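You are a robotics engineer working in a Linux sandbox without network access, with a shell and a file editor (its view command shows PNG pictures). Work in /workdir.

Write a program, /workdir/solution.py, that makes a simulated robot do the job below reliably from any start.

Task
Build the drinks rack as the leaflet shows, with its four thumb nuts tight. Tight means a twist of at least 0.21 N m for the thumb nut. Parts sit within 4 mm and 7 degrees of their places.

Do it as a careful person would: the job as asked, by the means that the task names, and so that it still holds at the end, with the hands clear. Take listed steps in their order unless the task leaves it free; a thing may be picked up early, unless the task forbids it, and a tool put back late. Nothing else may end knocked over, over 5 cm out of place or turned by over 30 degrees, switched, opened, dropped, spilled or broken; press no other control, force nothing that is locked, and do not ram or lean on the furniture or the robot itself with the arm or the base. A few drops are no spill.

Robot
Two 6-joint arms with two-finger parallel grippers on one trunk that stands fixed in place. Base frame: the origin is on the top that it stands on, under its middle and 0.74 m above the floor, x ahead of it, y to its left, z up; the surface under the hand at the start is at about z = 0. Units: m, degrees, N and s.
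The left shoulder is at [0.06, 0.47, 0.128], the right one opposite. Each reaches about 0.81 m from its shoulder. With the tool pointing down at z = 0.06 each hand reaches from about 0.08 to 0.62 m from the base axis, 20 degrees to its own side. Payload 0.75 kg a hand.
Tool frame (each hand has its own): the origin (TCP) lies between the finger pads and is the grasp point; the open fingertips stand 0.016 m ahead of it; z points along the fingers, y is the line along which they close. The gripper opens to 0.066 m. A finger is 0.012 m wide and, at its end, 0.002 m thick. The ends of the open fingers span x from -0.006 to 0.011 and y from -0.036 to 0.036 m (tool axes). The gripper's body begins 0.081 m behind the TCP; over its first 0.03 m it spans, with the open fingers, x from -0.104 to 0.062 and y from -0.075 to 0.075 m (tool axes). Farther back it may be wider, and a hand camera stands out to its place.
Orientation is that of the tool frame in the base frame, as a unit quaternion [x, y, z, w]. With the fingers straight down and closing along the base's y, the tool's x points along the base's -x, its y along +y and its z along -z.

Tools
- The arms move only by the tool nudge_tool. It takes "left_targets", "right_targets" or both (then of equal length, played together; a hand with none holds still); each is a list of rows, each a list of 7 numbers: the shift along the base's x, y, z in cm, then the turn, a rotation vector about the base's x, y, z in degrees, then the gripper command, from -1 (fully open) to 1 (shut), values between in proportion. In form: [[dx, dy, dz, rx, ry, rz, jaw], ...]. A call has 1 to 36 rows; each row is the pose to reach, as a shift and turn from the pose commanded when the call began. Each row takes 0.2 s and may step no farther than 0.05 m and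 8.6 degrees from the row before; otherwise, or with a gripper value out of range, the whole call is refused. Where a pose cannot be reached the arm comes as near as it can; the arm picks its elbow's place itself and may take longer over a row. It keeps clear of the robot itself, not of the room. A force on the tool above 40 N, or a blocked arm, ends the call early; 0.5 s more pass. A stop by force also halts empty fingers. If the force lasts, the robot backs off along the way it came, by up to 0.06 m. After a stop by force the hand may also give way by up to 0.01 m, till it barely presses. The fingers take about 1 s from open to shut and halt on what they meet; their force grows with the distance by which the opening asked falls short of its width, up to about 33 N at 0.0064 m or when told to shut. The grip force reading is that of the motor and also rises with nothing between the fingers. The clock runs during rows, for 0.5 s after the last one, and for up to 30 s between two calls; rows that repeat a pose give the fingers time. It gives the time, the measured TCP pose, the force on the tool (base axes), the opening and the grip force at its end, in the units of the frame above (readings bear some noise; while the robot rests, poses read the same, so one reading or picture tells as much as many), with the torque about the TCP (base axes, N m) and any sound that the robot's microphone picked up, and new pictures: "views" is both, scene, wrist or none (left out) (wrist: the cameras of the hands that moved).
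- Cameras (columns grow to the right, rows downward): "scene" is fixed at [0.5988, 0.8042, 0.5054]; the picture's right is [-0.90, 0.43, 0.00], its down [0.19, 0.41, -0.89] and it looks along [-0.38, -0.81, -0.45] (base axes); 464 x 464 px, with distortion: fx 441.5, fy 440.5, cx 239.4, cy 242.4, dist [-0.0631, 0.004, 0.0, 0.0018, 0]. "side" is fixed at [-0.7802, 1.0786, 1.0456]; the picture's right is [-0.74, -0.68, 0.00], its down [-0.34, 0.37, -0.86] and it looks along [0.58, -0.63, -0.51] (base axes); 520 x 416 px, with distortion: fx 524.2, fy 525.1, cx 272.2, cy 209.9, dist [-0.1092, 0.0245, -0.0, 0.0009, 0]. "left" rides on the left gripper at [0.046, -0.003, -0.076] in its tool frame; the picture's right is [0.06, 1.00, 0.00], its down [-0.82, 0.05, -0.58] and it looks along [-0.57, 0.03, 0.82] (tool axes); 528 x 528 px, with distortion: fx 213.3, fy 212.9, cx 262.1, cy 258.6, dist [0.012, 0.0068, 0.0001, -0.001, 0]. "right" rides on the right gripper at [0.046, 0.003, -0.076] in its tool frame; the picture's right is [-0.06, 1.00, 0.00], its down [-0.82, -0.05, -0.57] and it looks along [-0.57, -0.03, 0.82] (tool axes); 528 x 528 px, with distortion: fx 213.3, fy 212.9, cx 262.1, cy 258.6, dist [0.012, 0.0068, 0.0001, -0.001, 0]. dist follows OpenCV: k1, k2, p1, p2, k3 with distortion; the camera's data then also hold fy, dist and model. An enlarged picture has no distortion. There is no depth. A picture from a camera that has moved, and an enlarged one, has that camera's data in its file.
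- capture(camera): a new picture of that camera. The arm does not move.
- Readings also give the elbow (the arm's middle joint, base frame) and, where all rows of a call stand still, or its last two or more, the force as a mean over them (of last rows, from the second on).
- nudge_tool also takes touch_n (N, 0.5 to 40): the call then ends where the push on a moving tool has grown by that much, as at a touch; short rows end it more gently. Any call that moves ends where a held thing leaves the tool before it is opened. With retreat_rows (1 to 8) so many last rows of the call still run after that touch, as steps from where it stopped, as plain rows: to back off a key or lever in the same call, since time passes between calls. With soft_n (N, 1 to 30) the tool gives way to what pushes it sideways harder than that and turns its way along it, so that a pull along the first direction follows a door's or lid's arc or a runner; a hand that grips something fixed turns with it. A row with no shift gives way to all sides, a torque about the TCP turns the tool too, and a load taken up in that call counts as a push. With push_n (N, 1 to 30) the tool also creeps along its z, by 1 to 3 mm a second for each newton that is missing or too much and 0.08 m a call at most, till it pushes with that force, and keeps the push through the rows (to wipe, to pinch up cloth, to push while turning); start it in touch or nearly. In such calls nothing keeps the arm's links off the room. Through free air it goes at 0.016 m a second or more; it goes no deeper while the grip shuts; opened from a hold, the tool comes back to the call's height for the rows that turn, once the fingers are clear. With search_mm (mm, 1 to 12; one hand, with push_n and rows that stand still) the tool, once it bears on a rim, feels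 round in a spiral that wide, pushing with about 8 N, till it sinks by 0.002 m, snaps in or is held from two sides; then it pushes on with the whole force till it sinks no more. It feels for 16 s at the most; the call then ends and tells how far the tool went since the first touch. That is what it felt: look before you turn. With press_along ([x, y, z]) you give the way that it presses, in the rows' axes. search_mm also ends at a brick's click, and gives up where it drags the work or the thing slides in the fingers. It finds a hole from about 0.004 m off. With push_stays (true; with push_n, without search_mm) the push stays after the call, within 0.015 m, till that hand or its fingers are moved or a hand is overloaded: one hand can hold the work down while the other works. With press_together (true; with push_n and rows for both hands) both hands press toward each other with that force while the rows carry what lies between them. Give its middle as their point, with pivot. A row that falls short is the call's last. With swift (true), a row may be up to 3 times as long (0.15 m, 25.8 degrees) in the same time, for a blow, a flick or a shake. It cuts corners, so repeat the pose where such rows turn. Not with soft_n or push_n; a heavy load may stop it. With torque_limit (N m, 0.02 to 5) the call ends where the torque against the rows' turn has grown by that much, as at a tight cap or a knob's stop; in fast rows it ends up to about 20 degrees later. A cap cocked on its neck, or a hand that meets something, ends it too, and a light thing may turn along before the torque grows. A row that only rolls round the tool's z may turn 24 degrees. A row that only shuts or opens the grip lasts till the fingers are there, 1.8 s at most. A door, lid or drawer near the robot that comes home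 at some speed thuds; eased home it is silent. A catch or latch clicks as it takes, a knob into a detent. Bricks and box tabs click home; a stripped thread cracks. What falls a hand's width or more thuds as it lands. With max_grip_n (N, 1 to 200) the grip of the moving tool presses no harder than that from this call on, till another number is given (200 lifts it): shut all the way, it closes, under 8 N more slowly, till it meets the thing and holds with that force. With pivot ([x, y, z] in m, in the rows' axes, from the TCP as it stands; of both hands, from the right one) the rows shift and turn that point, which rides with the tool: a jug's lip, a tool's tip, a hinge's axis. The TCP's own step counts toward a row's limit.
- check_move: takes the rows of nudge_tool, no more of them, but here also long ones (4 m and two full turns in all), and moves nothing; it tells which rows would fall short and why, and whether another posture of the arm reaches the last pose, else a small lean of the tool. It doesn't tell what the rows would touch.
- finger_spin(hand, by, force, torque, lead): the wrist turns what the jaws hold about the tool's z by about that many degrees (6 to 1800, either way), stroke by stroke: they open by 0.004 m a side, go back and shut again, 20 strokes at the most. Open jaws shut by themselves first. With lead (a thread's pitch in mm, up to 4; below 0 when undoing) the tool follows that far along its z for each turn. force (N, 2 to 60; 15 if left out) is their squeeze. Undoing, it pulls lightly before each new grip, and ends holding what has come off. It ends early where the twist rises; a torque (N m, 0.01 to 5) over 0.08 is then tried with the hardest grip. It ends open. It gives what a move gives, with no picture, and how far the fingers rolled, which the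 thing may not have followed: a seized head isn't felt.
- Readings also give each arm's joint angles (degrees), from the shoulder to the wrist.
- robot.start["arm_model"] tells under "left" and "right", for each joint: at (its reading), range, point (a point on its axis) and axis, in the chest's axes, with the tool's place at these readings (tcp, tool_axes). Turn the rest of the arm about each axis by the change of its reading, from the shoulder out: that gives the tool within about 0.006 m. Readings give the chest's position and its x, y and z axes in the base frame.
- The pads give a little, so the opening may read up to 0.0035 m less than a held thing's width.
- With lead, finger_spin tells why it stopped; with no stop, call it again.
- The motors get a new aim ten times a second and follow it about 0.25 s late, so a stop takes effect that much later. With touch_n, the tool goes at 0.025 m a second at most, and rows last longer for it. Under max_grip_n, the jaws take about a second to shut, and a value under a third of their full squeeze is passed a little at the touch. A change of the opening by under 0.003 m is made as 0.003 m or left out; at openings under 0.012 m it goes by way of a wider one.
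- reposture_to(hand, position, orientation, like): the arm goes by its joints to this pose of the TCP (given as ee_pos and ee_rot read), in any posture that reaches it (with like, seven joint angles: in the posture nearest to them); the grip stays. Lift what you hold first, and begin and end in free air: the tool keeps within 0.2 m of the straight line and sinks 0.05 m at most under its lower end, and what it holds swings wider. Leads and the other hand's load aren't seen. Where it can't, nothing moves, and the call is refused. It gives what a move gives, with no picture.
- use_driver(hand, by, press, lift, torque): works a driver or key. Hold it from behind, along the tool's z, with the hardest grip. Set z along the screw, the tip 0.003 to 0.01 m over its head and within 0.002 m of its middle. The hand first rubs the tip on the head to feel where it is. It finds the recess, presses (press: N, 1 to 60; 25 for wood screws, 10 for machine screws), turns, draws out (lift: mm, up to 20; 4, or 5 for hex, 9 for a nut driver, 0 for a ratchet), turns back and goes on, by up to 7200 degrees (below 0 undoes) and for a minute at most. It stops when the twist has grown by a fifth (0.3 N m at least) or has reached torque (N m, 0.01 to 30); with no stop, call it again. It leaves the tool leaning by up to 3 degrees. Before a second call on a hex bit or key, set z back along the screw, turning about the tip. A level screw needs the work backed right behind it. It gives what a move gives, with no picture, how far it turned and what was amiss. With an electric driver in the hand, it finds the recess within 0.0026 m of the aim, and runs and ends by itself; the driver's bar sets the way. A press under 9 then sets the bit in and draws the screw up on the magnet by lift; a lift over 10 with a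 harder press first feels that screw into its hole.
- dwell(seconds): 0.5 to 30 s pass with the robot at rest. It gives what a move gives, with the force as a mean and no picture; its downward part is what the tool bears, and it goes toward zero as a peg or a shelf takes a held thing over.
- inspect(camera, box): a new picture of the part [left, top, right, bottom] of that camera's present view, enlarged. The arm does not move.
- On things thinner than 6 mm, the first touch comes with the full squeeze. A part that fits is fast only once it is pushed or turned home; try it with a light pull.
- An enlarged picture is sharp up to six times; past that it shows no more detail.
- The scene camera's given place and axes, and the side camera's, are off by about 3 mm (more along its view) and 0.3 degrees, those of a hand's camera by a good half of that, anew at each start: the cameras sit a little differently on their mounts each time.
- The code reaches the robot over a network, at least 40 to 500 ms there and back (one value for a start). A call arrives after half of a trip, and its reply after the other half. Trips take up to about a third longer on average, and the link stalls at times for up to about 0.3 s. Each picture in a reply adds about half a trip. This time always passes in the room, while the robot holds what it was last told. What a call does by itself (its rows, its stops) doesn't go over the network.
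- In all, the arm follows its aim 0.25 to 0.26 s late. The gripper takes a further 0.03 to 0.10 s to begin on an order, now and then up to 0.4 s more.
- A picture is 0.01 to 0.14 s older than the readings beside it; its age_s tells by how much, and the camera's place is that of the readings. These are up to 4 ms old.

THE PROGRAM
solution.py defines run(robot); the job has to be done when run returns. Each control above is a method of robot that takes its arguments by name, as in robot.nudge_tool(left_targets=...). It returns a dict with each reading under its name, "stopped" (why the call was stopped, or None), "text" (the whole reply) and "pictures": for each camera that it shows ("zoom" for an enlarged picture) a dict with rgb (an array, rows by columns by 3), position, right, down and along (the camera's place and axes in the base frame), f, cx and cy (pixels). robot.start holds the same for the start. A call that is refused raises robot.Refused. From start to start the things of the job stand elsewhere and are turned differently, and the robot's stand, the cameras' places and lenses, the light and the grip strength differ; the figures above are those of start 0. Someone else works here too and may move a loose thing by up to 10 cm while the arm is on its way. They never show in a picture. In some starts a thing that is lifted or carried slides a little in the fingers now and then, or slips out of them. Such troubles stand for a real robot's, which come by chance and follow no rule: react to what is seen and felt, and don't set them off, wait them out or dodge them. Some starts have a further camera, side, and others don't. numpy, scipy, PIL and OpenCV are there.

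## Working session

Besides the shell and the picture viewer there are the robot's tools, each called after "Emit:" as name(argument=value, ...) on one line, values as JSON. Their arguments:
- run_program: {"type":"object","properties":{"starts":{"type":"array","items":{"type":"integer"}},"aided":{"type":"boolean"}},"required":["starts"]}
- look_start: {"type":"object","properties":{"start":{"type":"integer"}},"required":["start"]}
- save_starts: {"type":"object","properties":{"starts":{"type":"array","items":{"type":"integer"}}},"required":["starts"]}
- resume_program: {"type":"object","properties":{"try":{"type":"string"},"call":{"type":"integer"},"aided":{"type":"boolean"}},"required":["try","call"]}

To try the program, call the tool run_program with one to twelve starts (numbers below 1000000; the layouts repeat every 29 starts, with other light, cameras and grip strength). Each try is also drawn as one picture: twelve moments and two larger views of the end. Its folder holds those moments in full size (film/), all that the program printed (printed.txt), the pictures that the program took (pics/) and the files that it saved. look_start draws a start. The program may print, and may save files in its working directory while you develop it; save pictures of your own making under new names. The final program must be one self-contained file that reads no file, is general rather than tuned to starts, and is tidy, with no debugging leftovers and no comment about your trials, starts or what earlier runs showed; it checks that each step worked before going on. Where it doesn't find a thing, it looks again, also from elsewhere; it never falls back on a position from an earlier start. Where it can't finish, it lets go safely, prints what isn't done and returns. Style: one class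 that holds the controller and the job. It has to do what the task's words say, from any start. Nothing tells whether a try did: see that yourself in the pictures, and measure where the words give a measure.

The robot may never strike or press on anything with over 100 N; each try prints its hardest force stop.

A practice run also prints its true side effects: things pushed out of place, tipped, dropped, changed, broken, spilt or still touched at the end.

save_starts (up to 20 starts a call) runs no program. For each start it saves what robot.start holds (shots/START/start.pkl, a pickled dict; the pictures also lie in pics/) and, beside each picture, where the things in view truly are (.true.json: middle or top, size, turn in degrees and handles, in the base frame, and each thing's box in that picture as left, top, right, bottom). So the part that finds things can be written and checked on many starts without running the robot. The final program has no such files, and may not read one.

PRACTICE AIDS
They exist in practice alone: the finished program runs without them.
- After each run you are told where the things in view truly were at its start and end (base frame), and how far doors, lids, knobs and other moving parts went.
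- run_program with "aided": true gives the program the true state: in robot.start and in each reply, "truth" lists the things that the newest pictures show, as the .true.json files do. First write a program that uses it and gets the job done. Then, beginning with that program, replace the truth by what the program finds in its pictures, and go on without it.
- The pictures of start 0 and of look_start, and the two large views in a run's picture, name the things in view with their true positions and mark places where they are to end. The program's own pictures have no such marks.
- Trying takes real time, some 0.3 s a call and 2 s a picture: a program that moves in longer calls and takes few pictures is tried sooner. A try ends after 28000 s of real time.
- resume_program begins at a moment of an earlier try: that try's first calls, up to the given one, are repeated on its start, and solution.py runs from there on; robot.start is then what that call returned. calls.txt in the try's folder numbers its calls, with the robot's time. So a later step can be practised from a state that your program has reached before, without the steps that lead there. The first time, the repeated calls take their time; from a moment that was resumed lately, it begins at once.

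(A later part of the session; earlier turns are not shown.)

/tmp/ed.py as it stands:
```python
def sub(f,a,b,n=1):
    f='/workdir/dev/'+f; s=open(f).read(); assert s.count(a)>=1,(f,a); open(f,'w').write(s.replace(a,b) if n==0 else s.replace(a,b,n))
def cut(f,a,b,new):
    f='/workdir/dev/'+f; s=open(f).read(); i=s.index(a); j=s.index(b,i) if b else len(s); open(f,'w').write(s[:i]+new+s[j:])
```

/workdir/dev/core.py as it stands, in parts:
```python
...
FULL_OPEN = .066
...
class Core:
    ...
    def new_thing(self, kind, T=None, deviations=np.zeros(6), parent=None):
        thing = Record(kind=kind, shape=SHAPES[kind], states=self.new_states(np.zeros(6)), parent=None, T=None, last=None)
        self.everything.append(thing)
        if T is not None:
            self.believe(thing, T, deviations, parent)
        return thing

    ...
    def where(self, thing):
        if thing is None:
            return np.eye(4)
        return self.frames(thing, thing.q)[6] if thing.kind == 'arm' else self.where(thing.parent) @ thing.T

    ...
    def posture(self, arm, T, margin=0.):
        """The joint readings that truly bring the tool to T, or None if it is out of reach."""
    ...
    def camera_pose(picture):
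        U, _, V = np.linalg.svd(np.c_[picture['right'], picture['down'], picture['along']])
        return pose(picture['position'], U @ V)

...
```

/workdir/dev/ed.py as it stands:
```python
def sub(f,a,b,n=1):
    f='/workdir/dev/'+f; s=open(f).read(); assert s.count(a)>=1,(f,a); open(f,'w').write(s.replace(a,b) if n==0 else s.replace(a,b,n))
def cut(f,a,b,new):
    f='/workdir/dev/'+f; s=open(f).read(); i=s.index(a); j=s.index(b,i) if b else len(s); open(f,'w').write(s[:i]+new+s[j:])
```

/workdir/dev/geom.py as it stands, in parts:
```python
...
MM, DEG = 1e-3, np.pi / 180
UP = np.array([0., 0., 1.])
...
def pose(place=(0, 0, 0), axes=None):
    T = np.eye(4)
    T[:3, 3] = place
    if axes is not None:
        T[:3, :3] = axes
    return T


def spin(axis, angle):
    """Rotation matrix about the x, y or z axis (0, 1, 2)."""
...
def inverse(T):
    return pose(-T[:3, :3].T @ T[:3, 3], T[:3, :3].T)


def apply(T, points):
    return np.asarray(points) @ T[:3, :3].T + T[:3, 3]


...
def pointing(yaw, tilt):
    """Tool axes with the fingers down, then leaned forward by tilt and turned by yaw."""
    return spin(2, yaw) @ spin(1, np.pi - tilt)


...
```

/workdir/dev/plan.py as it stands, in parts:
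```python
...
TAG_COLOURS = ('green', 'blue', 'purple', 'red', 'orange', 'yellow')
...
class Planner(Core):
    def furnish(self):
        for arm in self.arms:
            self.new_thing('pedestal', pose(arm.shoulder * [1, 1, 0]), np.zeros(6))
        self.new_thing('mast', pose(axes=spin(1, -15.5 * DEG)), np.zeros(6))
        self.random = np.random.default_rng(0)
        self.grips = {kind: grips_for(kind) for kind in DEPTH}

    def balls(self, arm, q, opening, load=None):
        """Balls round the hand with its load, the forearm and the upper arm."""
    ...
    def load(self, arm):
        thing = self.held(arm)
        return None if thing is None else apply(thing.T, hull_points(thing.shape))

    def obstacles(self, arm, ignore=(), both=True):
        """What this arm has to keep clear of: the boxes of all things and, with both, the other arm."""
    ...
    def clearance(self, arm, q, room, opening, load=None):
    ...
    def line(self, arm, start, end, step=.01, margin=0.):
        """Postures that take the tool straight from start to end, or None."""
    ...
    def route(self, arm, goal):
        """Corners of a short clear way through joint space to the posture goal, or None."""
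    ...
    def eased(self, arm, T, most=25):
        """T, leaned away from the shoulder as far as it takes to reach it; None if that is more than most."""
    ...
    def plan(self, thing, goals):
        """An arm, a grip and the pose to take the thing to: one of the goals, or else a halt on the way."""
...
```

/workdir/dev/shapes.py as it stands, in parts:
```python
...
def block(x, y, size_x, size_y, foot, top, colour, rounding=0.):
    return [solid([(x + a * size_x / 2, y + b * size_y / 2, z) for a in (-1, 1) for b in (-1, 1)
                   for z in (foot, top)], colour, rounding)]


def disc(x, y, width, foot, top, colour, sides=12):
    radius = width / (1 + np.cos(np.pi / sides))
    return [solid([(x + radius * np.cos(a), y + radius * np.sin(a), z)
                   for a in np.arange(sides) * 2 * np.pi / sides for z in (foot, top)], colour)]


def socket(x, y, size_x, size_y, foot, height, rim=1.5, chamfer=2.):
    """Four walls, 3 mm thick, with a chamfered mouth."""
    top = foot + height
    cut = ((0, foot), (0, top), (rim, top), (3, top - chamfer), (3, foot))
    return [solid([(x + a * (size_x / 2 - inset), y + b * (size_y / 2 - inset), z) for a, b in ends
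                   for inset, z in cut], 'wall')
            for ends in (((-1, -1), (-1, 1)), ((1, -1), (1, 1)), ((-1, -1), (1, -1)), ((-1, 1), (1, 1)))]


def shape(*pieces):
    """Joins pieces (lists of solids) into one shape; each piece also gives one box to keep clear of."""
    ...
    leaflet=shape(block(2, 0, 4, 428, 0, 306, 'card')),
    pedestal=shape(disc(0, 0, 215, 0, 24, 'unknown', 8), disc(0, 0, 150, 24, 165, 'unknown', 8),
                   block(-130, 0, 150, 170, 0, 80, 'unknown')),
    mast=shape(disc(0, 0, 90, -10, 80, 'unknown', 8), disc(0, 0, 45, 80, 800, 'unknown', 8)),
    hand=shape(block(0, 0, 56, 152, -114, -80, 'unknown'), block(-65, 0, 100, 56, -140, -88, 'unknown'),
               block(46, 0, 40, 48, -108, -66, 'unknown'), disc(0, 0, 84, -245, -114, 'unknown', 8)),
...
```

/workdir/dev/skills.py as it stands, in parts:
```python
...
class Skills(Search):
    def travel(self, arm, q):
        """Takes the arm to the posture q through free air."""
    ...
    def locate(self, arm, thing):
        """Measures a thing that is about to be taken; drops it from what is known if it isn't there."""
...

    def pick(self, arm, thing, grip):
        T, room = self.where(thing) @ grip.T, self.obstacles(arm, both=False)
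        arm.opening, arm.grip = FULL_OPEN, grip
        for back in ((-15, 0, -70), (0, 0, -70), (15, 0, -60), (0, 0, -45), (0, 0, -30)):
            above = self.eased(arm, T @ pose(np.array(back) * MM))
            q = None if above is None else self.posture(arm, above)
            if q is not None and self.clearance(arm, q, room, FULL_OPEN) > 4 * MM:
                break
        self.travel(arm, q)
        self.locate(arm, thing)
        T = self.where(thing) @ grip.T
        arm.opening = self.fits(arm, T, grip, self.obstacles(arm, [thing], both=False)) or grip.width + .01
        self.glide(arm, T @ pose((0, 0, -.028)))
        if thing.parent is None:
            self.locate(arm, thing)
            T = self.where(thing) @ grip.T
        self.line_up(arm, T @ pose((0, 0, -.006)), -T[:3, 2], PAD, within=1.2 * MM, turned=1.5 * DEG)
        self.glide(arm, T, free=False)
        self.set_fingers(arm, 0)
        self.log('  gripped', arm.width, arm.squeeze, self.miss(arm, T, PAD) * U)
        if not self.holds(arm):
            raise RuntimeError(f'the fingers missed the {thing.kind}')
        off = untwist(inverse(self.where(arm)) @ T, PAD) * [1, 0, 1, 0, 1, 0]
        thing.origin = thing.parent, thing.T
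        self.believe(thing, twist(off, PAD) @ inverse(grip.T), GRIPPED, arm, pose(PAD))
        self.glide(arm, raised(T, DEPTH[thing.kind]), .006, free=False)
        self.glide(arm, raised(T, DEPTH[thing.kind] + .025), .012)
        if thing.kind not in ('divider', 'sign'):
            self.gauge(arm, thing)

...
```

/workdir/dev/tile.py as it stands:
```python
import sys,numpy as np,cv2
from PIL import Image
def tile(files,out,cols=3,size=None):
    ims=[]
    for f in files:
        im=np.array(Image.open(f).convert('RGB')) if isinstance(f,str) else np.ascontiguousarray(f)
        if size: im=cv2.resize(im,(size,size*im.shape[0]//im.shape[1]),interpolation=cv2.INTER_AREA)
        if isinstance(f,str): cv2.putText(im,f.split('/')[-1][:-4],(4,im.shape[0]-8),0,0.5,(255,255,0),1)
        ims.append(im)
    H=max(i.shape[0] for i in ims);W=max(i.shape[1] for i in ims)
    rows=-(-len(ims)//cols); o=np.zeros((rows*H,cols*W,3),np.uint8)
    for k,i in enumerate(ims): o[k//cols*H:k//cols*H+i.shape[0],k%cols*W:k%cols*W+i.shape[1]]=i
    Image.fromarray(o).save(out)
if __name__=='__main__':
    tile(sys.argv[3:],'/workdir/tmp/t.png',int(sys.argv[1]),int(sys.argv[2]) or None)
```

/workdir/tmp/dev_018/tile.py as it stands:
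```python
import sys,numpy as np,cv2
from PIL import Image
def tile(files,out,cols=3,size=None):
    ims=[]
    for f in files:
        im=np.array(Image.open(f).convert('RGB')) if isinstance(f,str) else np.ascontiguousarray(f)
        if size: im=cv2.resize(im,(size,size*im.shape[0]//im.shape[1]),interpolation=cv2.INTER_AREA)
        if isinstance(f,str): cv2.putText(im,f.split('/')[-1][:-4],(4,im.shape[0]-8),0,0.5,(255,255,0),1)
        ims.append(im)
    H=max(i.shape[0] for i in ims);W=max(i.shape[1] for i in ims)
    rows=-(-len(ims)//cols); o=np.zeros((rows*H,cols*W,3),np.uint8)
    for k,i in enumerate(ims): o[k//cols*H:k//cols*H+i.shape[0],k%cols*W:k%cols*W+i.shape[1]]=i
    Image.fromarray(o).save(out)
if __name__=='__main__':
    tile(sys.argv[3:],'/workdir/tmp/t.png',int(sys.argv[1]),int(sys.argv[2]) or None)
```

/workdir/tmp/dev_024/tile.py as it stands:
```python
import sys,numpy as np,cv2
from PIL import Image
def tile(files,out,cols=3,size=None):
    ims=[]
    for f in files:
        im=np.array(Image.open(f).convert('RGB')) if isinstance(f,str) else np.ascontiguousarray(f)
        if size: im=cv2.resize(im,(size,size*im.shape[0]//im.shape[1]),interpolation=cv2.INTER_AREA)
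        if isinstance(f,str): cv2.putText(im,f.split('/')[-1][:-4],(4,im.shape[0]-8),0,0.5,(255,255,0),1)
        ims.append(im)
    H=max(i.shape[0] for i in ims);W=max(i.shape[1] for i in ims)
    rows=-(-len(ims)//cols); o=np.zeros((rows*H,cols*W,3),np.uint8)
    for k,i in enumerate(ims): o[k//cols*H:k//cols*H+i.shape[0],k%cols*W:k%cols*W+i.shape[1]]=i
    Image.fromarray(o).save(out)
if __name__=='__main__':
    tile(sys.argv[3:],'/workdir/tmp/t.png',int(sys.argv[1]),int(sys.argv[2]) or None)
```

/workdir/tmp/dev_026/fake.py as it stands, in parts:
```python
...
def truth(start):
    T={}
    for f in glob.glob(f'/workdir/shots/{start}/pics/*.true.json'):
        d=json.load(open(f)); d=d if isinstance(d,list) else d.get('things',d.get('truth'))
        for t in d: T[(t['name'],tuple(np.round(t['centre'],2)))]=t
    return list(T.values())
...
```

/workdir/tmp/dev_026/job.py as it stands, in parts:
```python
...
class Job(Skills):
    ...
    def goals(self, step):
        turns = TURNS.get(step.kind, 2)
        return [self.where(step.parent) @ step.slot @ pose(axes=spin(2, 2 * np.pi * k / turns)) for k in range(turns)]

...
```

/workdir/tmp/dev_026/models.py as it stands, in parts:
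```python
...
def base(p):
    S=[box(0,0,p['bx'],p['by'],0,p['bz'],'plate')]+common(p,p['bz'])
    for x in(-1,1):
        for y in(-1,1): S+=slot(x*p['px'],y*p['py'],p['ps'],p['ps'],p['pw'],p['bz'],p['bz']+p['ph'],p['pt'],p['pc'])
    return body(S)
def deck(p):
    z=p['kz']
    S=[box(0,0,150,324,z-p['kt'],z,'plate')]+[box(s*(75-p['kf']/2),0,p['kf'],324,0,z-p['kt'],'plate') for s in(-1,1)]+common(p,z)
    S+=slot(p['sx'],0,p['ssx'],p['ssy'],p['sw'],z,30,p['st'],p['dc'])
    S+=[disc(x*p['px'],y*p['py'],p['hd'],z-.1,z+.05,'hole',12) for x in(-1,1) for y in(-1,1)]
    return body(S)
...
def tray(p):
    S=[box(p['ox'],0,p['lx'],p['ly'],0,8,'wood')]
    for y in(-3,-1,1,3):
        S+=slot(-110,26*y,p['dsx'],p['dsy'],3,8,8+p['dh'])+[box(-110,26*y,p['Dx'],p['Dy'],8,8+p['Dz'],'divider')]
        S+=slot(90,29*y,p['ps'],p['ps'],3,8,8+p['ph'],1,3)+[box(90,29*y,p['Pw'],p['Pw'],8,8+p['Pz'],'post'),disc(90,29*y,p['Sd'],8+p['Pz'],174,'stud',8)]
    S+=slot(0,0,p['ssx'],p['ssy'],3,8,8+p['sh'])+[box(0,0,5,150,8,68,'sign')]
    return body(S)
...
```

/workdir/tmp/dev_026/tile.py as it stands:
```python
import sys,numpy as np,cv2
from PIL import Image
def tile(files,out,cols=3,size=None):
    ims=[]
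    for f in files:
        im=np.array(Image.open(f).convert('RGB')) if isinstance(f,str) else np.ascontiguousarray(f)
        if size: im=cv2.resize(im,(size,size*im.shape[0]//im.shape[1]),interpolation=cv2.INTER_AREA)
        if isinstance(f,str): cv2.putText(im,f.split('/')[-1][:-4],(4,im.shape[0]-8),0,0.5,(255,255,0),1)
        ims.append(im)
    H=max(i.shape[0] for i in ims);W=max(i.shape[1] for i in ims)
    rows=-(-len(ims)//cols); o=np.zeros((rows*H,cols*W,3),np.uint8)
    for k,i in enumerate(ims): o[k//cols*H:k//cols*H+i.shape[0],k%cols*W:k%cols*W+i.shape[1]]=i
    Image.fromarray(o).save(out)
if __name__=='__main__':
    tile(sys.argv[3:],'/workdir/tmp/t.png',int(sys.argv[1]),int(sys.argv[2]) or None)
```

View /workdir/tmp/t.png

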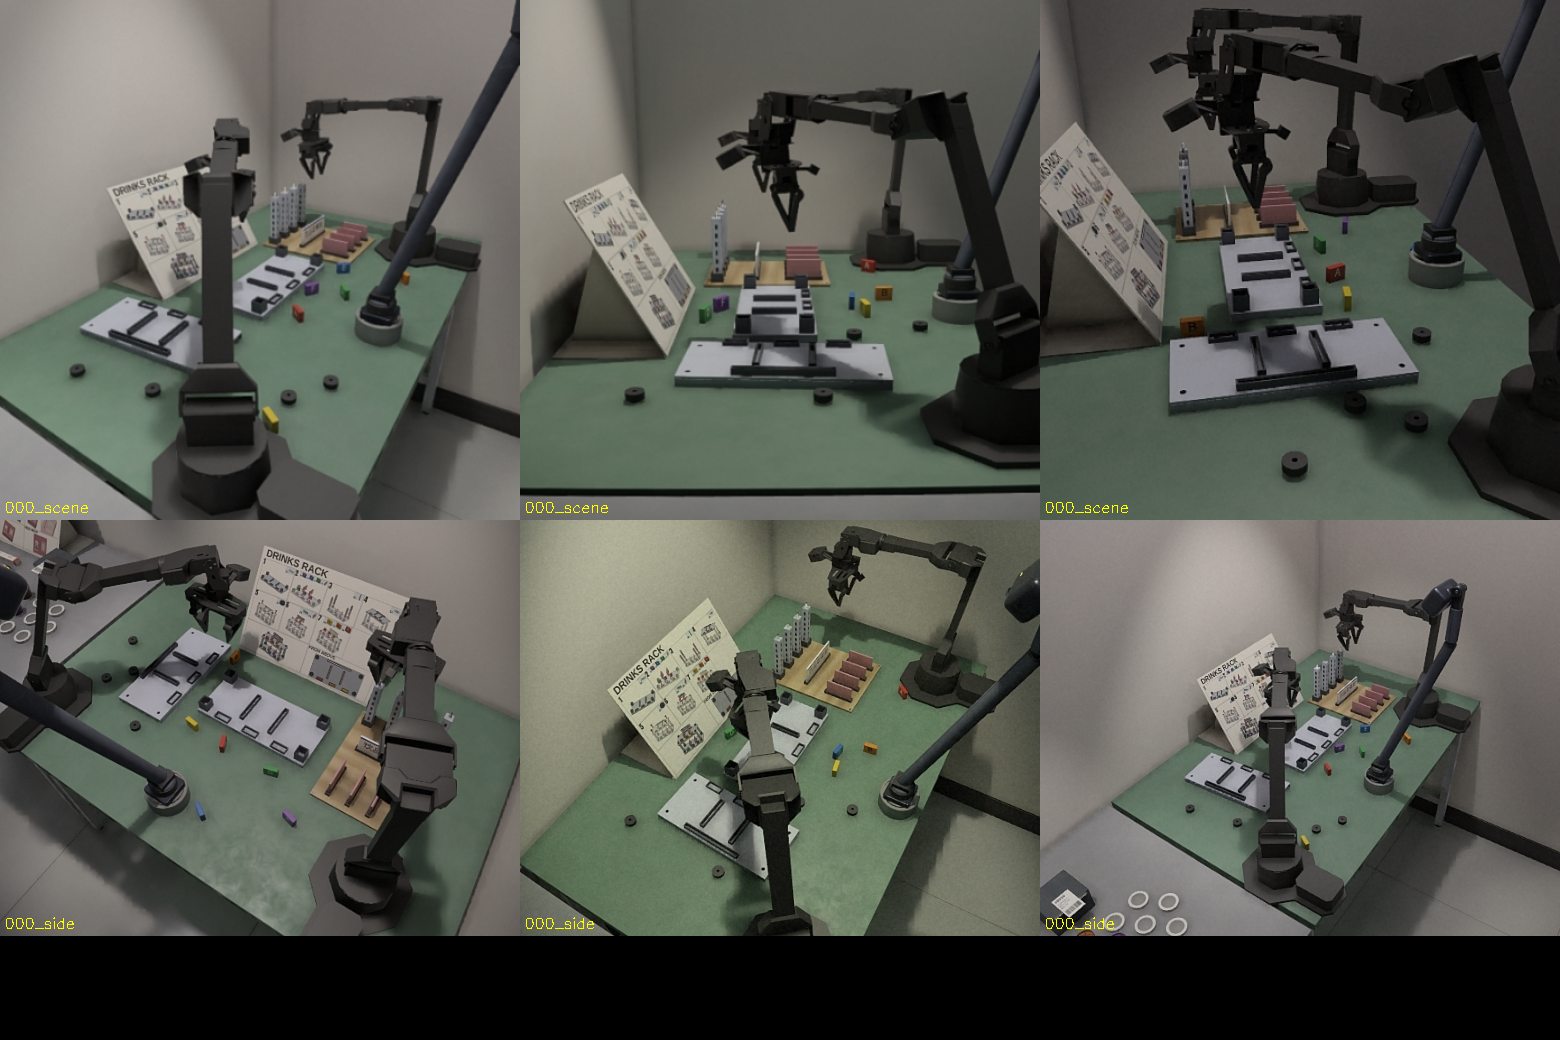

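```bash
cd /workdir/dev; cat > reach.py <<'E'
"""Offline: can every tag be planned, approached and routed in each layout?"""
import os; os.environ['OMP_NUM_THREADS']='1'
import sys,time,pickle,fake
from devlog import *
class Rb:
    Refused=KeyError
    def __init__(s,k): s.start=pickle.load(open(f'/workdir/shots/{k}/start.pkl','rb'))
def world(k):
    s=Job(Rb(k)); tr=fake.truth(k); sg=[t for t in tr if 'sign' in t['name']][0]['centre']
    s.base.T=pose([sg[0]-.045,sg[1]+.325,0]); s.tray.T=pose([sg[0],sg[1],0]); s.leaflet.T=s.base.T@pose((.185,0,0),spin(1,30*DEG))
    for t in tr:
        c=np.array(t['centre'])*[1,1,0]
        if 'tag' in t['name']: get(s,t['name'].split()[0]).T=pose(c,spin(2,(t['yaw']+90)*DEG))
        if 'deck' in t['name']: s.deck.T=pose(c,spin(2,(t['yaw']+90)*DEG))
    for a in s.arms: a.q=parked(s,a); a.width=FULL_OPEN
    return s
def parked(s,a): return s.posture(a,pose(a.shoulder+(.24,-.03*np.sign(a.shoulder[1]),.19),pointing(0,0)))
def get(s,kind): return next(t for t in s.everything if t.kind==kind and not any(t is st.thing for st in s.steps))
def attempt(s,st,th):
    out=''
    for leg in range(3):
        p=s.plan(th,s.goals(st))
        if p is None: return out+' NONE'
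        out+=f' {p.arm.name[0]}{p.grip.tilt}/{p.cost:.0f}'+('h' if p.halt else '')
        q=s.approach(p.arm,th,p.grip)
        if q is None or s.route(p.arm,q) is None: out+='!ROUTE'
        if not p.halt: return out
        th.T=p.place
    return out+' LOOP'
if __name__=='__main__':
  for k in map(int,sys.argv[1:]):
    s=world(k); t0=time.time(); o=[]
    for st in s.steps:
        th=get(s,st.kind)
        if st.kind in TAG_COLOURS:
            at=th.T[:2,3].round(2); r=attempt(s,st,th)
            if 'h' in r or r.isupper() or '!' in r or 'NONE' in r: o.append(f'{st.kind}{at}{r}')
        th.T,th.parent,st.thing=st.slot,st.parent,th
    print(k,f'{time.time()-t0:.0f}s',' | '.join(o),flush=True)
E
cat > /tmp/e.py <<'E'
from ed import *
cut('skills.py',"    def pick(self","        self.locate(arm, thing)\n        T = self.where(thing) @ grip.T\n        arm.opening = self.fits",'''    def approach(self, arm, thing, grip):
        """A clear posture short of a grip, from which the thing is looked at."""
        T, room = self.where(thing) @ grip.T, self.obstacles(arm, both=False)
        for back in ((-15, 0, -70), (0, 0, -70), (15, 0, -60), (0, 0, -45), (0, 0, -30)):
            above = self.eased(arm, T @ pose(np.array(back) * MM))
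            q = None if above is None else self.posture(arm, above)
            if q is not None and self.clearance(arm, q, room, FULL_OPEN) > 4 * MM:
                break
        return q

    def pick(self, arm, thing, grip):
        arm.opening, arm.grip = FULL_OPEN, grip
        self.travel(arm, self.approach(arm, thing, grip))
''')
E
python3 /tmp/e.py; (python3 reach.py $(seq 0 2 28) > /tmp/r0.txt 2>&1 & python3 reach.py $(seq 1 2 27) > /tmp/r1.txt 2>&1; wait); cat /tmp/r0.txt /tmp/r1.txt | sort -n
```

```text
0 1s 
1 0s 
2 1s yellow[0.48 0.01] NONE
3 1s yellow[0.32 0.35] l0/6h r0/0
4 1s 
5 1s red[ 0.13 -0.37] NONE
6 1s yellow[0.06 0.35] NONE
7 1s 
8 1s 
9 1s orange[0.48 0.06] NONE
10 0s 
11 1s 
12 1s 
13 1s 
14 1s 
15 1s 
16 1s red[0.48 0.06] NONE | yellow[ 0.48 -0.09] NONE
17 1s 
18 1s yellow[0.48 0.04] NONE
19 1s 
20 1s 
21 1s 
22 1s red[0.43 0.09] NONE
23 1s 
24 0s 
25 1s yellow[0.49 0.03] l60/12h r0/0
26 1s 
27 1s 
28 1s 
```

```bash
cd /workdir/dev; cat > /tmp/ovl.py <<'E'
import sys; sys.path.insert(0,'/workdir/dev')
from reach import *
from tile import tile
ims=[]
for k,cam,what in eval(sys.argv[1]):
    s=world(k); p=s.robot.start['pictures'][cam]; C=s.camera_pose(p); th=s.everything[what]
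    import json; j=json.load(open(f'/workdir/shots/{k}/pics/000_{cam}.json')); d=np.array(j.get('dist',[0]*5),float)
    K=np.array([[p['f'],0,p['cx']],[0,j.get('fy',p['f']),p['cy']],[0,0,1]])
    pr=lambda P:cv2.projectPoints(apply(inverse(C)@th.T,P).reshape(-1,3),np.zeros(3),np.zeros(3),K,d)[0].reshape(-1,2)
    c=pr(np.array([[0,0,.07]]))[0]; h=int(p['f']*.16/np.linalg.norm(th.T[:3,3]-C[:3,3])); z=260/h
    M=np.array([[z,0,-z*(c[0]-h)],[0,z,-z*(c[1]-h)]]); im=cv2.warpAffine((255*(p['rgb']/255.)**.55).astype(np.uint8),M,(520,520),flags=cv2.INTER_CUBIC)
    for e in th.shape.edges:
        u=pr(e)@M[:,:2].T+M[:,2]
        if np.abs(u).max()<3000: cv2.line(im,tuple(u[0].astype(int).tolist()),tuple(u[1].astype(int).tolist()),(255,255,0),1,cv2.LINE_AA)
    ims.append(im)
tile(ims,'/workdir/tmp/t.png',3)
E
python3 /tmp/ovl.py "[(6,'scene',0),(5,'scene',1),(11,'scene',1),(5,'scene',2),(11,'side',2),(11,'scene',2)]"
```

```text
(no output)
```

View /workdir/tmp/t.png

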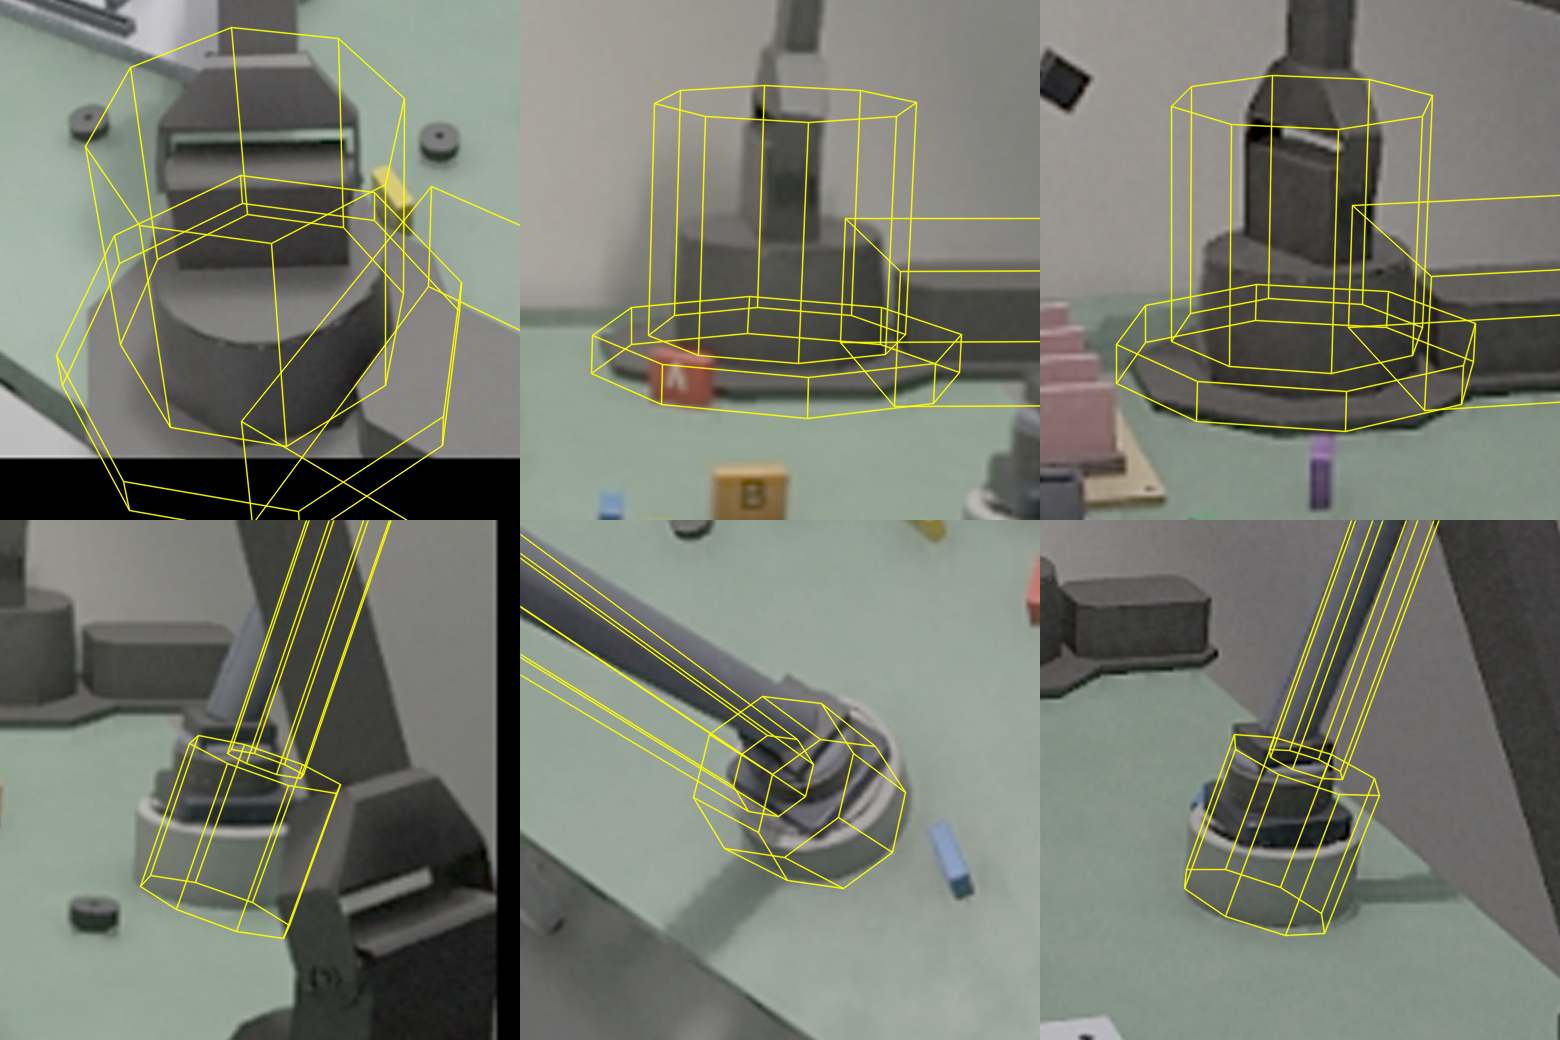

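```bash
cd /workdir; for d in runs/025_* runs/024* runs/018* runs/017*; do echo "$d: $(grep -E 'TROUBLE|GONE' $d/out.txt | grep -v 'nut is not on' | cut -c1-70 | sed 's/#[0-9]* //; s/TROUBLE //' | head -8 | tr '\n' ';' | tr -s ' ')"; done; cd dev; cat > /tmp/e.py <<'E'
from ed import *
cut('shapes.py',"    pedestal=shape(","    hand=shape(","""    pedestal=shape(disc(0, 0, 200, 0, 9, 'unknown', 8), disc(0, 0, 132, 9, 78, 'unknown', 8),
                   disc(0, 0, 108, 78, 165, 'unknown', 8), block(-135, 0, 140, 130, 0, 58, 'unknown')),
    foot=shape(disc(0, 0, 100, 0, 46, 'unknown', 8), disc(0, 0, 76, 46, 100, 'unknown', 8)),
    mast=shape(disc(0, 0, 42, 0, 800, 'unknown', 8)),
""")
sub('plan.py',"""        self.new_thing('mast', pose(axes=spin(1, -15.5 * DEG)), np.zeros(6))""","""        self.new_thing('foot', np.eye(4))
        self.new_thing('mast', pose(.06 * UP, spin(1, -17 * DEG)))""")
E
python3 /tmp/e.py; python3 /tmp/ovl.py "[(6,'scene',0),(11,'scene',1),(11,'scene',2),(5,'scene',3),(11,'side',3),(6,'scene',3)]"
```

```text
runs/025_start0:  699.9 the nut does not go in; 804.0 the nut does not go in; 902.2 the nut does not go in; 998.4 the nut does not go in;1106.4 the nut does not go in;1200.6 the nut does not go in;1295.8 the nut does not go in;1401.2 the nut does not go in;
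runs/025_start1:  977.3 the nut does not go in;1072.9 the nut does not go in;
runs/025_start10:  26.4 GONE green 0.96875; 600.2 the nut does not go in; 690.7 the nut does not go in; 746.7 the nut does not sit in its place; 908.2 not found: nut;1074.7 not found: nut;1241.2 not found: nut;1407.2 not found: nut;
runs/025_start11:  61.5 GONE green 0.9375; 74.8 GONE green 0.9629629629629629; 143.4 the blue is out of reach; 143.4 the blue is out of reach; 143.4 the blue is out of reach; 143.4 the blue is out of reach; 143.4 the blue is out of reach; 143.4 the blue is out of reach;
runs/025_start12:  24.2 GONE green 1.0; 599.8 the nut does not go in; 681.8 the nut does not go in;
runs/025_start13: 
runs/025_start14: 
runs/025_start2:  31.8 GONE green 0.9361702127659575; 593.7 the deck is not where it was;
runs/025_start4:  547.0 the nut slipped out of the fingers;
runs/025_start6:  87.2 GONE green 0.95; 552.4 the deck slipped out of the fingers; 568.8 the deck is not where it was; 970.7 a nut does not get tight;
runs/025_start8:  522.4 the deck is not where it was;
runs/025_start9:  502.7 the deck slipped out of the fingers; 676.4 not found: deck; 841.8 not found: deck;1009.5 not found: deck;1179.6 not found: deck;1348.1 not found: deck;1515.9 not found: deck;1681.9 not found: deck;
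runs/024_start3: 
runs/018_start0: 
runs/018_start3:  32.5 GONE green 1.0;
runs/018_start7: 
runs/018_start9: 
runs/017_start0: 
runs/017_start3: 
runs/017_start7: 
runs/017_start9: 
```

View /workdir/tmp/t.png

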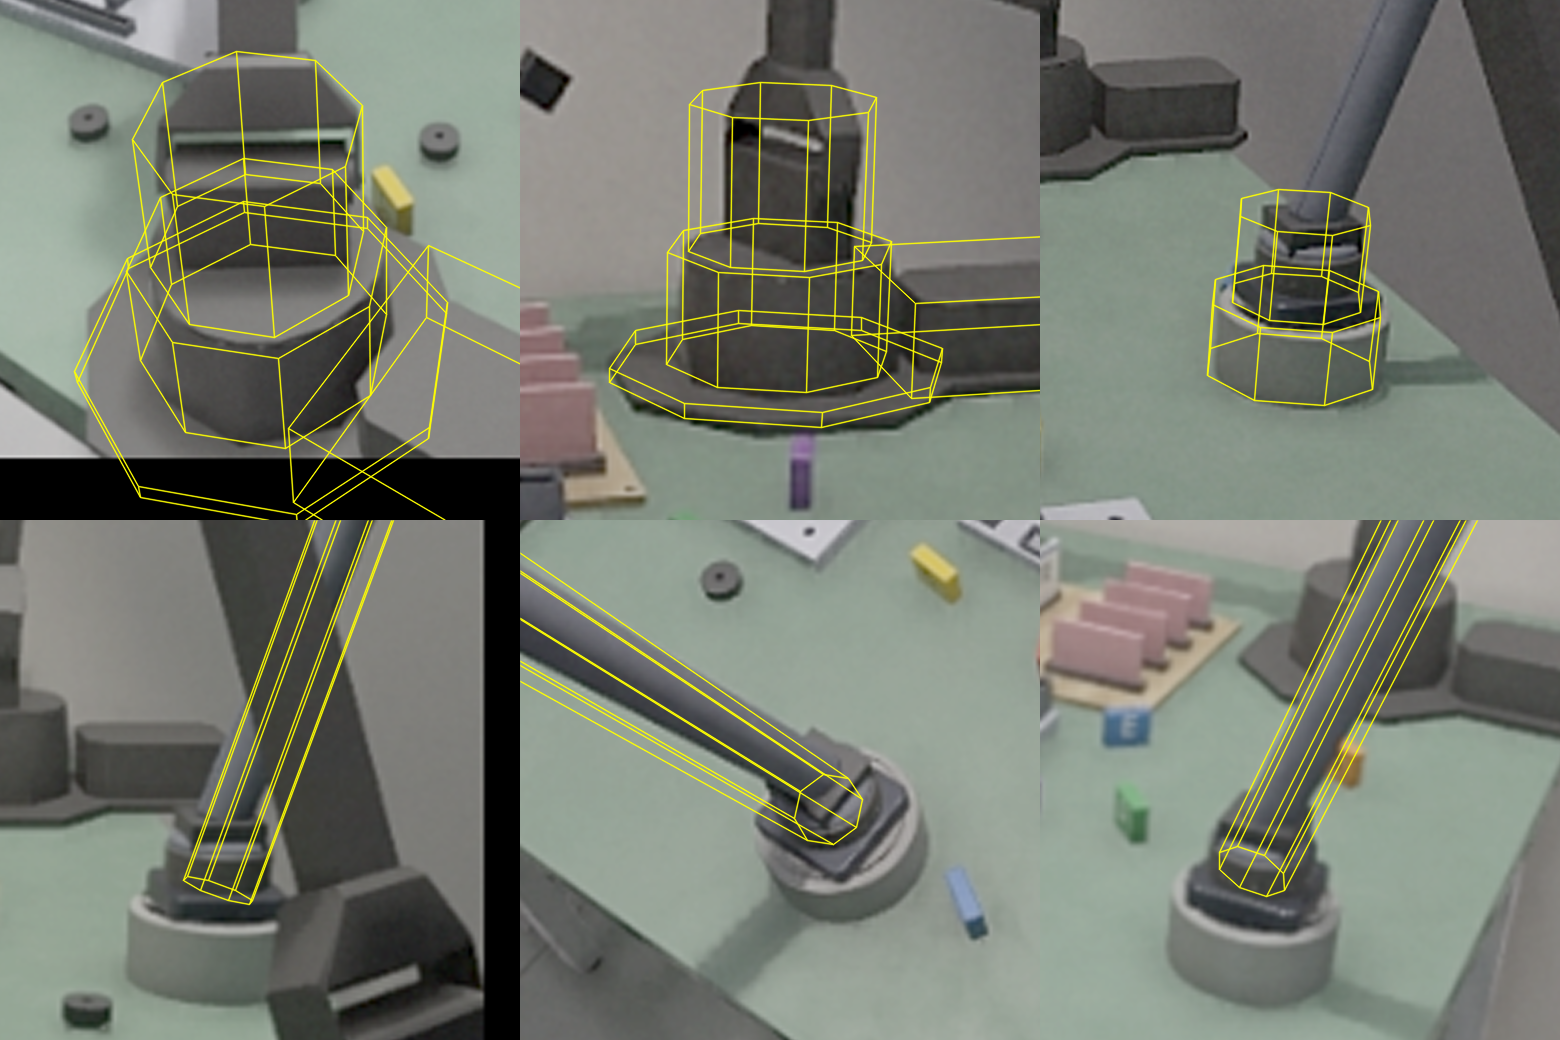

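```bash
cd /workdir/dev; cat > /tmp/e.py <<'E'
from ed import *
cut('shapes.py',"    pedestal=shape(","    hand=shape(","""    pedestal=shape(*spokes((200, 0, 9), (132, 9, 78), (108, 78, 165))),
    housing=shape(block(-135, 0, 140, 130, 0, 58, 'unknown')),
    foot=shape(*spokes((104, 0, 46), (84, 46, 62), (66, 62, 100))),
    mast=shape(disc(0, 0, 40, 0, 800, 'unknown', 8)),
""")
sub('shapes.py',"def socket(",'''def spokes(*drums):
    """Bars that, set down four times at 45 degrees, fill eight-sided drums (width, foot, top)."""
    return [block(0, 0, width, .42 * width, foot, top, 'unknown') for width, foot, top in drums]


def socket(''')
cut('plan.py',"        for arm in self.arms:\n            self.new_thing('pedestal'","        self.random =","""        for arm in self.arms:
            self.new_thing('housing', pose(arm.shoulder * [1, 1, 0]))
        for kind, place in (('pedestal', self.left.shoulder), ('pedestal', self.right.shoulder), ('foot', UP)):
            for k in range(4):
                self.new_thing(kind, pose(place * [1, 1, 0], spin(2, k * np.pi / 4)))
        self.new_thing('mast', pose(.08 * UP, spin(1, -16 * DEG)))
""")
E
python3 /tmp/e.py; python3 reach.py 5 6 7 8 11 15 18 22 28; python3 slides.py ../runs/025_* ../runs/018* ../runs/017* ../runs/026* | cut -c1-420
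```

```text
5 1s 
6 1s yellow[0.06 0.35] l-10/6h r0/0
7 1s 
8 1s 
11 1s 
15 1s 
18 1s yellow[0.48 0.04] NONE
22 1s red[0.43 0.09] NONE
28 1s 
../runs/025_start0 19 grips: post#7 t=327+3 look1 [ 8. 27.  0.]; post#8 t=369+3 look1 [ 0. 10.  0.]
../runs/025_start1 14 grips: nut#11 t=590+261 OUT
../runs/025_start10 13 grips: 
../runs/025_start11 1 grips: 
../runs/025_start12 13 grips: divider#5 t=254+9 look1 [-3.  4. -7.]; deck#10 t=490+16 look2 [-1.  7.  0.]
../runs/025_start13 14 grips: nut#11 t=600+193 OUT; nut#12 t=852+265 OUT; nut#12 t=852+281 OUT; nut#12 t=852+304 OUT; nut#12 t=852+326 OUT; nut#14 t=1292+265 OUT; nut#14 t=1292+287 OUT; nut#14 t=1292+309 OUT; nut#14 t=1292+333 OUT
../runs/025_start14 11 grips: 
../runs/025_start2 11 grips: post#9 t=552+4 look1 [-1. -5. -0.]
../runs/025_start4 12 grips: deck#10 t=480+17 look2 [-1.  7. -1.]; nut#11 t=541+4 OUT
../runs/025_start6 12 grips: deck#10 t=547+3 OUT; nut#12 t=664+325 OUT; nut#12 t=664+352 OUT; nut#12 t=664+378 OUT; nut#12 t=664+442 OUT; nut#12 t=664+470 OUT
../runs/025_start8 11 grips: green#1 t=106+2 look1 [ 0.  9. -0.]; divider#4 t=222+19 look1 [ 1.  5. -1.]; nut#11 t=620+252 OUT
../runs/025_start9 10 grips: post#6 t=314+28 look3 [15. 13. -0.]; post#8 t=406+10 look2 [-2.  6.  1.]; post#8 t=406+24 look3 [ 2. -5. -1.]; deck#10 t=490+12 OUT
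../runs/018_start0 10 grips: divider#4 t=184+13 look2 [-0.  6. -3.]
../runs/018_start3 10 grips: post#7 t=338+3 look1 [ 5. 14.  0.]; post#8 t=381+3 look1 [ 2. 27. -2.]
../runs/018_start7 3 grips: 
../runs/018_start9 5 grips: divider#4 t=196+30 look6 [10. 14.  4.]; divider#5 t=249+15 look3 [-1.  5. -3.]
../runs/017_start0 0 grips: 
../runs/017_start3 0 grips: 
../runs/017_start7 0 grips: 
../runs/017_start9 0 grips: 
../runs/026_start9 1 grips: deck#1 t=489+31 look3 [ 2. 12.  0.]; deck#1 t=489+71 OUT
```

```bash
cd /workdir; awk '/PLAN divider/{p=1} /PLAN post/{p=0} p' runs/025_start10/out.txt | grep -vE "pic[0-9]+ .*(base|tray)" | cut -c1-130 | tail -32
```

```text
 284.1 #188   lined up [-0.64 -0.27 -0.21  0.15 -0.07  0.03]
 285.4 #189   entered [ 0.87  0.11  6.    0.14 -0.18 -0.21] [0.0, -0.5, 2.5]
 287.0 #190   seated [ 2.69 -0.09 -1.1   0.03 -0.31 -0.09] [2.0, 1.0, 6.3]
 287.0 #192   pic67 right divider score 0.94 n 100 surprise 2.0 [-0.1   0.09 -4.76  4.94 -0.56 -0.1 ] 
 287.0 #192   pic67 right divider score 0.92 n 105 surprise 3.4 [ -0.2    2.76 -11.97   3.04  -0.47  -0.07] 
 287.0 #192   pic67 right divider score 0.84 n 165 surprise 3.7 [  0.15   5.41 -12.     2.89  -0.13   0.21] 
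 287.0 #192   pic67 right divider score 0.79 n 144 surprise 4.7 [  0.05   7.57 -15.76   3.21  -0.3    0.19] 
 287.0 #192   TRUTH divider est-true [3.28 3.86 0.97] yaw 0.1 tilt 4.7 3
 287.0 #192   in hand [ 0.51 -0.13 -1.73  0.67  1.56  0.1 ]
 287.0 #192   short [-1.94 -0.57  3.05 -0.29  4.64 -0.33]
 289.6 #195   pic69 right divider score 0.83 n 172 surprise 1.6 [-0.    1.97  1.03 -4.82  0.01 -0.2 ] 
 289.6 #195   pic69 right divider score 0.84 n 96 surprise 1.6 [ 0.07  4.07 -4.02 -1.83  0.12 -0.06] 
 289.6 #195   pic69 right divider score 0.75 n 170 surprise 3.0 [ 0.13  8.27 -7.03 -4.97  0.19  0.02] 
 289.6 #195   pic69 right divider score 0.71 n 89 surprise 4.4 [ -0.06   8.35 -15.28   2.04  -0.03  -0.21] 
 289.6 #195   TRUTH divider est-true [5.98 3.78 1.11] yaw 0.4 tilt 4.3 2
 289.6 #195   in hand [-1.08 -0.2  -1.95  1.04 -3.25  0.01]
 293.5 #198   lined up [-0.55  0.61  0.35  0.14 -0.01  0.03]
 297.1 #202   lined up [ 0.62 -0.5   0.85  0.13  0.09  0.03]
 300.7 #206   lined up [ 0.29  0.27  0.22 -0.1   0.1  -0.07]
 302.0 #207   entered [ 2.33  0.45  6.9   0.36 -0.36 -0.21] [3.1, 1.8, 6.1]
 303.6 #208   seated [ 2.62  0.59  6.43  0.59 -0.47 -0.22] [0.0, -1.8, 11.9]
 303.6 #210   pic71 right divider score 0.76 n 163 surprise 2.8 [ 0.27 -3.37  0.56  4.68 -0.1   0.29] 
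 303.6 #210   pic71 right divider score 0.84 n 160 surprise 2.4 [ 0.31  1.66 -2.68  5.94 -0.01  0.19] 
 303.6 #210   pic71 right divider score 0.85 n 160 surprise 3.6 [ 0.3   5.41 -9.38  6.73 -0.09  0.16] 
 303.6 #210   pic71 right divider score 0.84 n 154 surprise 5.0 [  0.32   9.05 -15.17   6.71  -0.05   0.2 ] 
 303.6 #210   TRUTH divider est-true [ 6.09  4.16 -3.19] yaw 0.3 tilt 5.5 9
 303.6 #210   in hand [-1.98 -0.06  1.98  0.63  2.67  0.09]
 303.6 #210   short [ 0.07  0.86  2.93  0.98  5.39 -0.18]
 309.2 #214   pic72 right divider score 0.79 n 103 surprise 1.4 [ 0.5   1.51  0.15  0.99 -0.49 -0.1 ] 
 309.2 #214   TRUTH divider est-true [ 6.56  3.71 -5.36] yaw 0.3 tilt 1.1 9
 309.2 #214   placed [ 1.35  0.38  0.63 -0.4   1.03 -0.15]
 309.2 #214 SAVED 214
```

```bash
cd /workdir; awk '/PLAN divider/{p++} /PLAN post/{p=0} p==2' runs/025_start10/out.txt | cut -c1-130 | head -16;  python3 dev/tile.py 3 520 runs/025_start10/fit06{4,5,7}.jpg runs/025_start10/fit07{0,1,2}.jpg
```

```text
 249.6 #170 PLAN divider right tilt 0 0.005 0.1 False [ 301.4  -361.9     8.02] [366.18 -53.68  18.  ]
 263.0 #174   pic63 right tray score 0.85 n 1072 surprise 0.5 [-0.15  0.21  0.15 -0.05  0.02 -0.05] 
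 263.0 #174   pic63 right divider score 0.98 n 97 surprise 0.4 [-0.01  0.12 -0.02  0.15  0.04 -0.06] 
 263.0 #174   TRUTH divider est-true [6.54 4.04 0.03] yaw 0.5 tilt 0.1 0
 268.1 #178   lined up [ 0.38  0.49 -0.46 -0.22  0.24  0.16]
 270.8 #180   gripped 0.004 26.4 [ 0.6  -0.55 -0.29  0.22 -0.11  0.02]
 280.2 #184   pic64 right base score 0.68 n 731 surprise 0.7 [ 0.27  0.21 -0.26 -0.01  0.1   0.04] 
 280.2 #185   pic65 right divider score 0.81 n 170 surprise 1.4 [-0.14  0.66  3.6  -3.54 -0.16 -0.21] 
 280.2 #185   pic65 right divider score 0.81 n 100 surprise 2.1 [-0.03  3.19 -7.96 -2.08 -0.02  0.14] 
 280.2 #185   pic65 right divider score 0.81 n 90 surprise 3.2 [ 0.19  9.95 -8.35 -5.54  0.39  0.09] 
 280.2 #185   pic65 right divider score 0.69 n 88 surprise 3.7 [  0.07  10.15 -12.6    0.29   0.11  -0.1 ] 
 280.2 #185   TRUTH divider est-true [ 6.23  3.76 -2.99] yaw 0.3 tilt 3.4 0
 280.2 #185   in hand [-1.55 -0.16  2.15  0.44 -3.4  -0.07]
 284.1 #188   lined up [-0.64 -0.27 -0.21  0.15 -0.07  0.03]
 285.4 #189   entered [ 0.87  0.11  6.    0.14 -0.18 -0.21] [0.0, -0.5, 2.5]
 287.0 #190   seated [ 2.69 -0.09 -1.1   0.03 -0.31 -0.09] [2.0, 1.0, 6.3]
```

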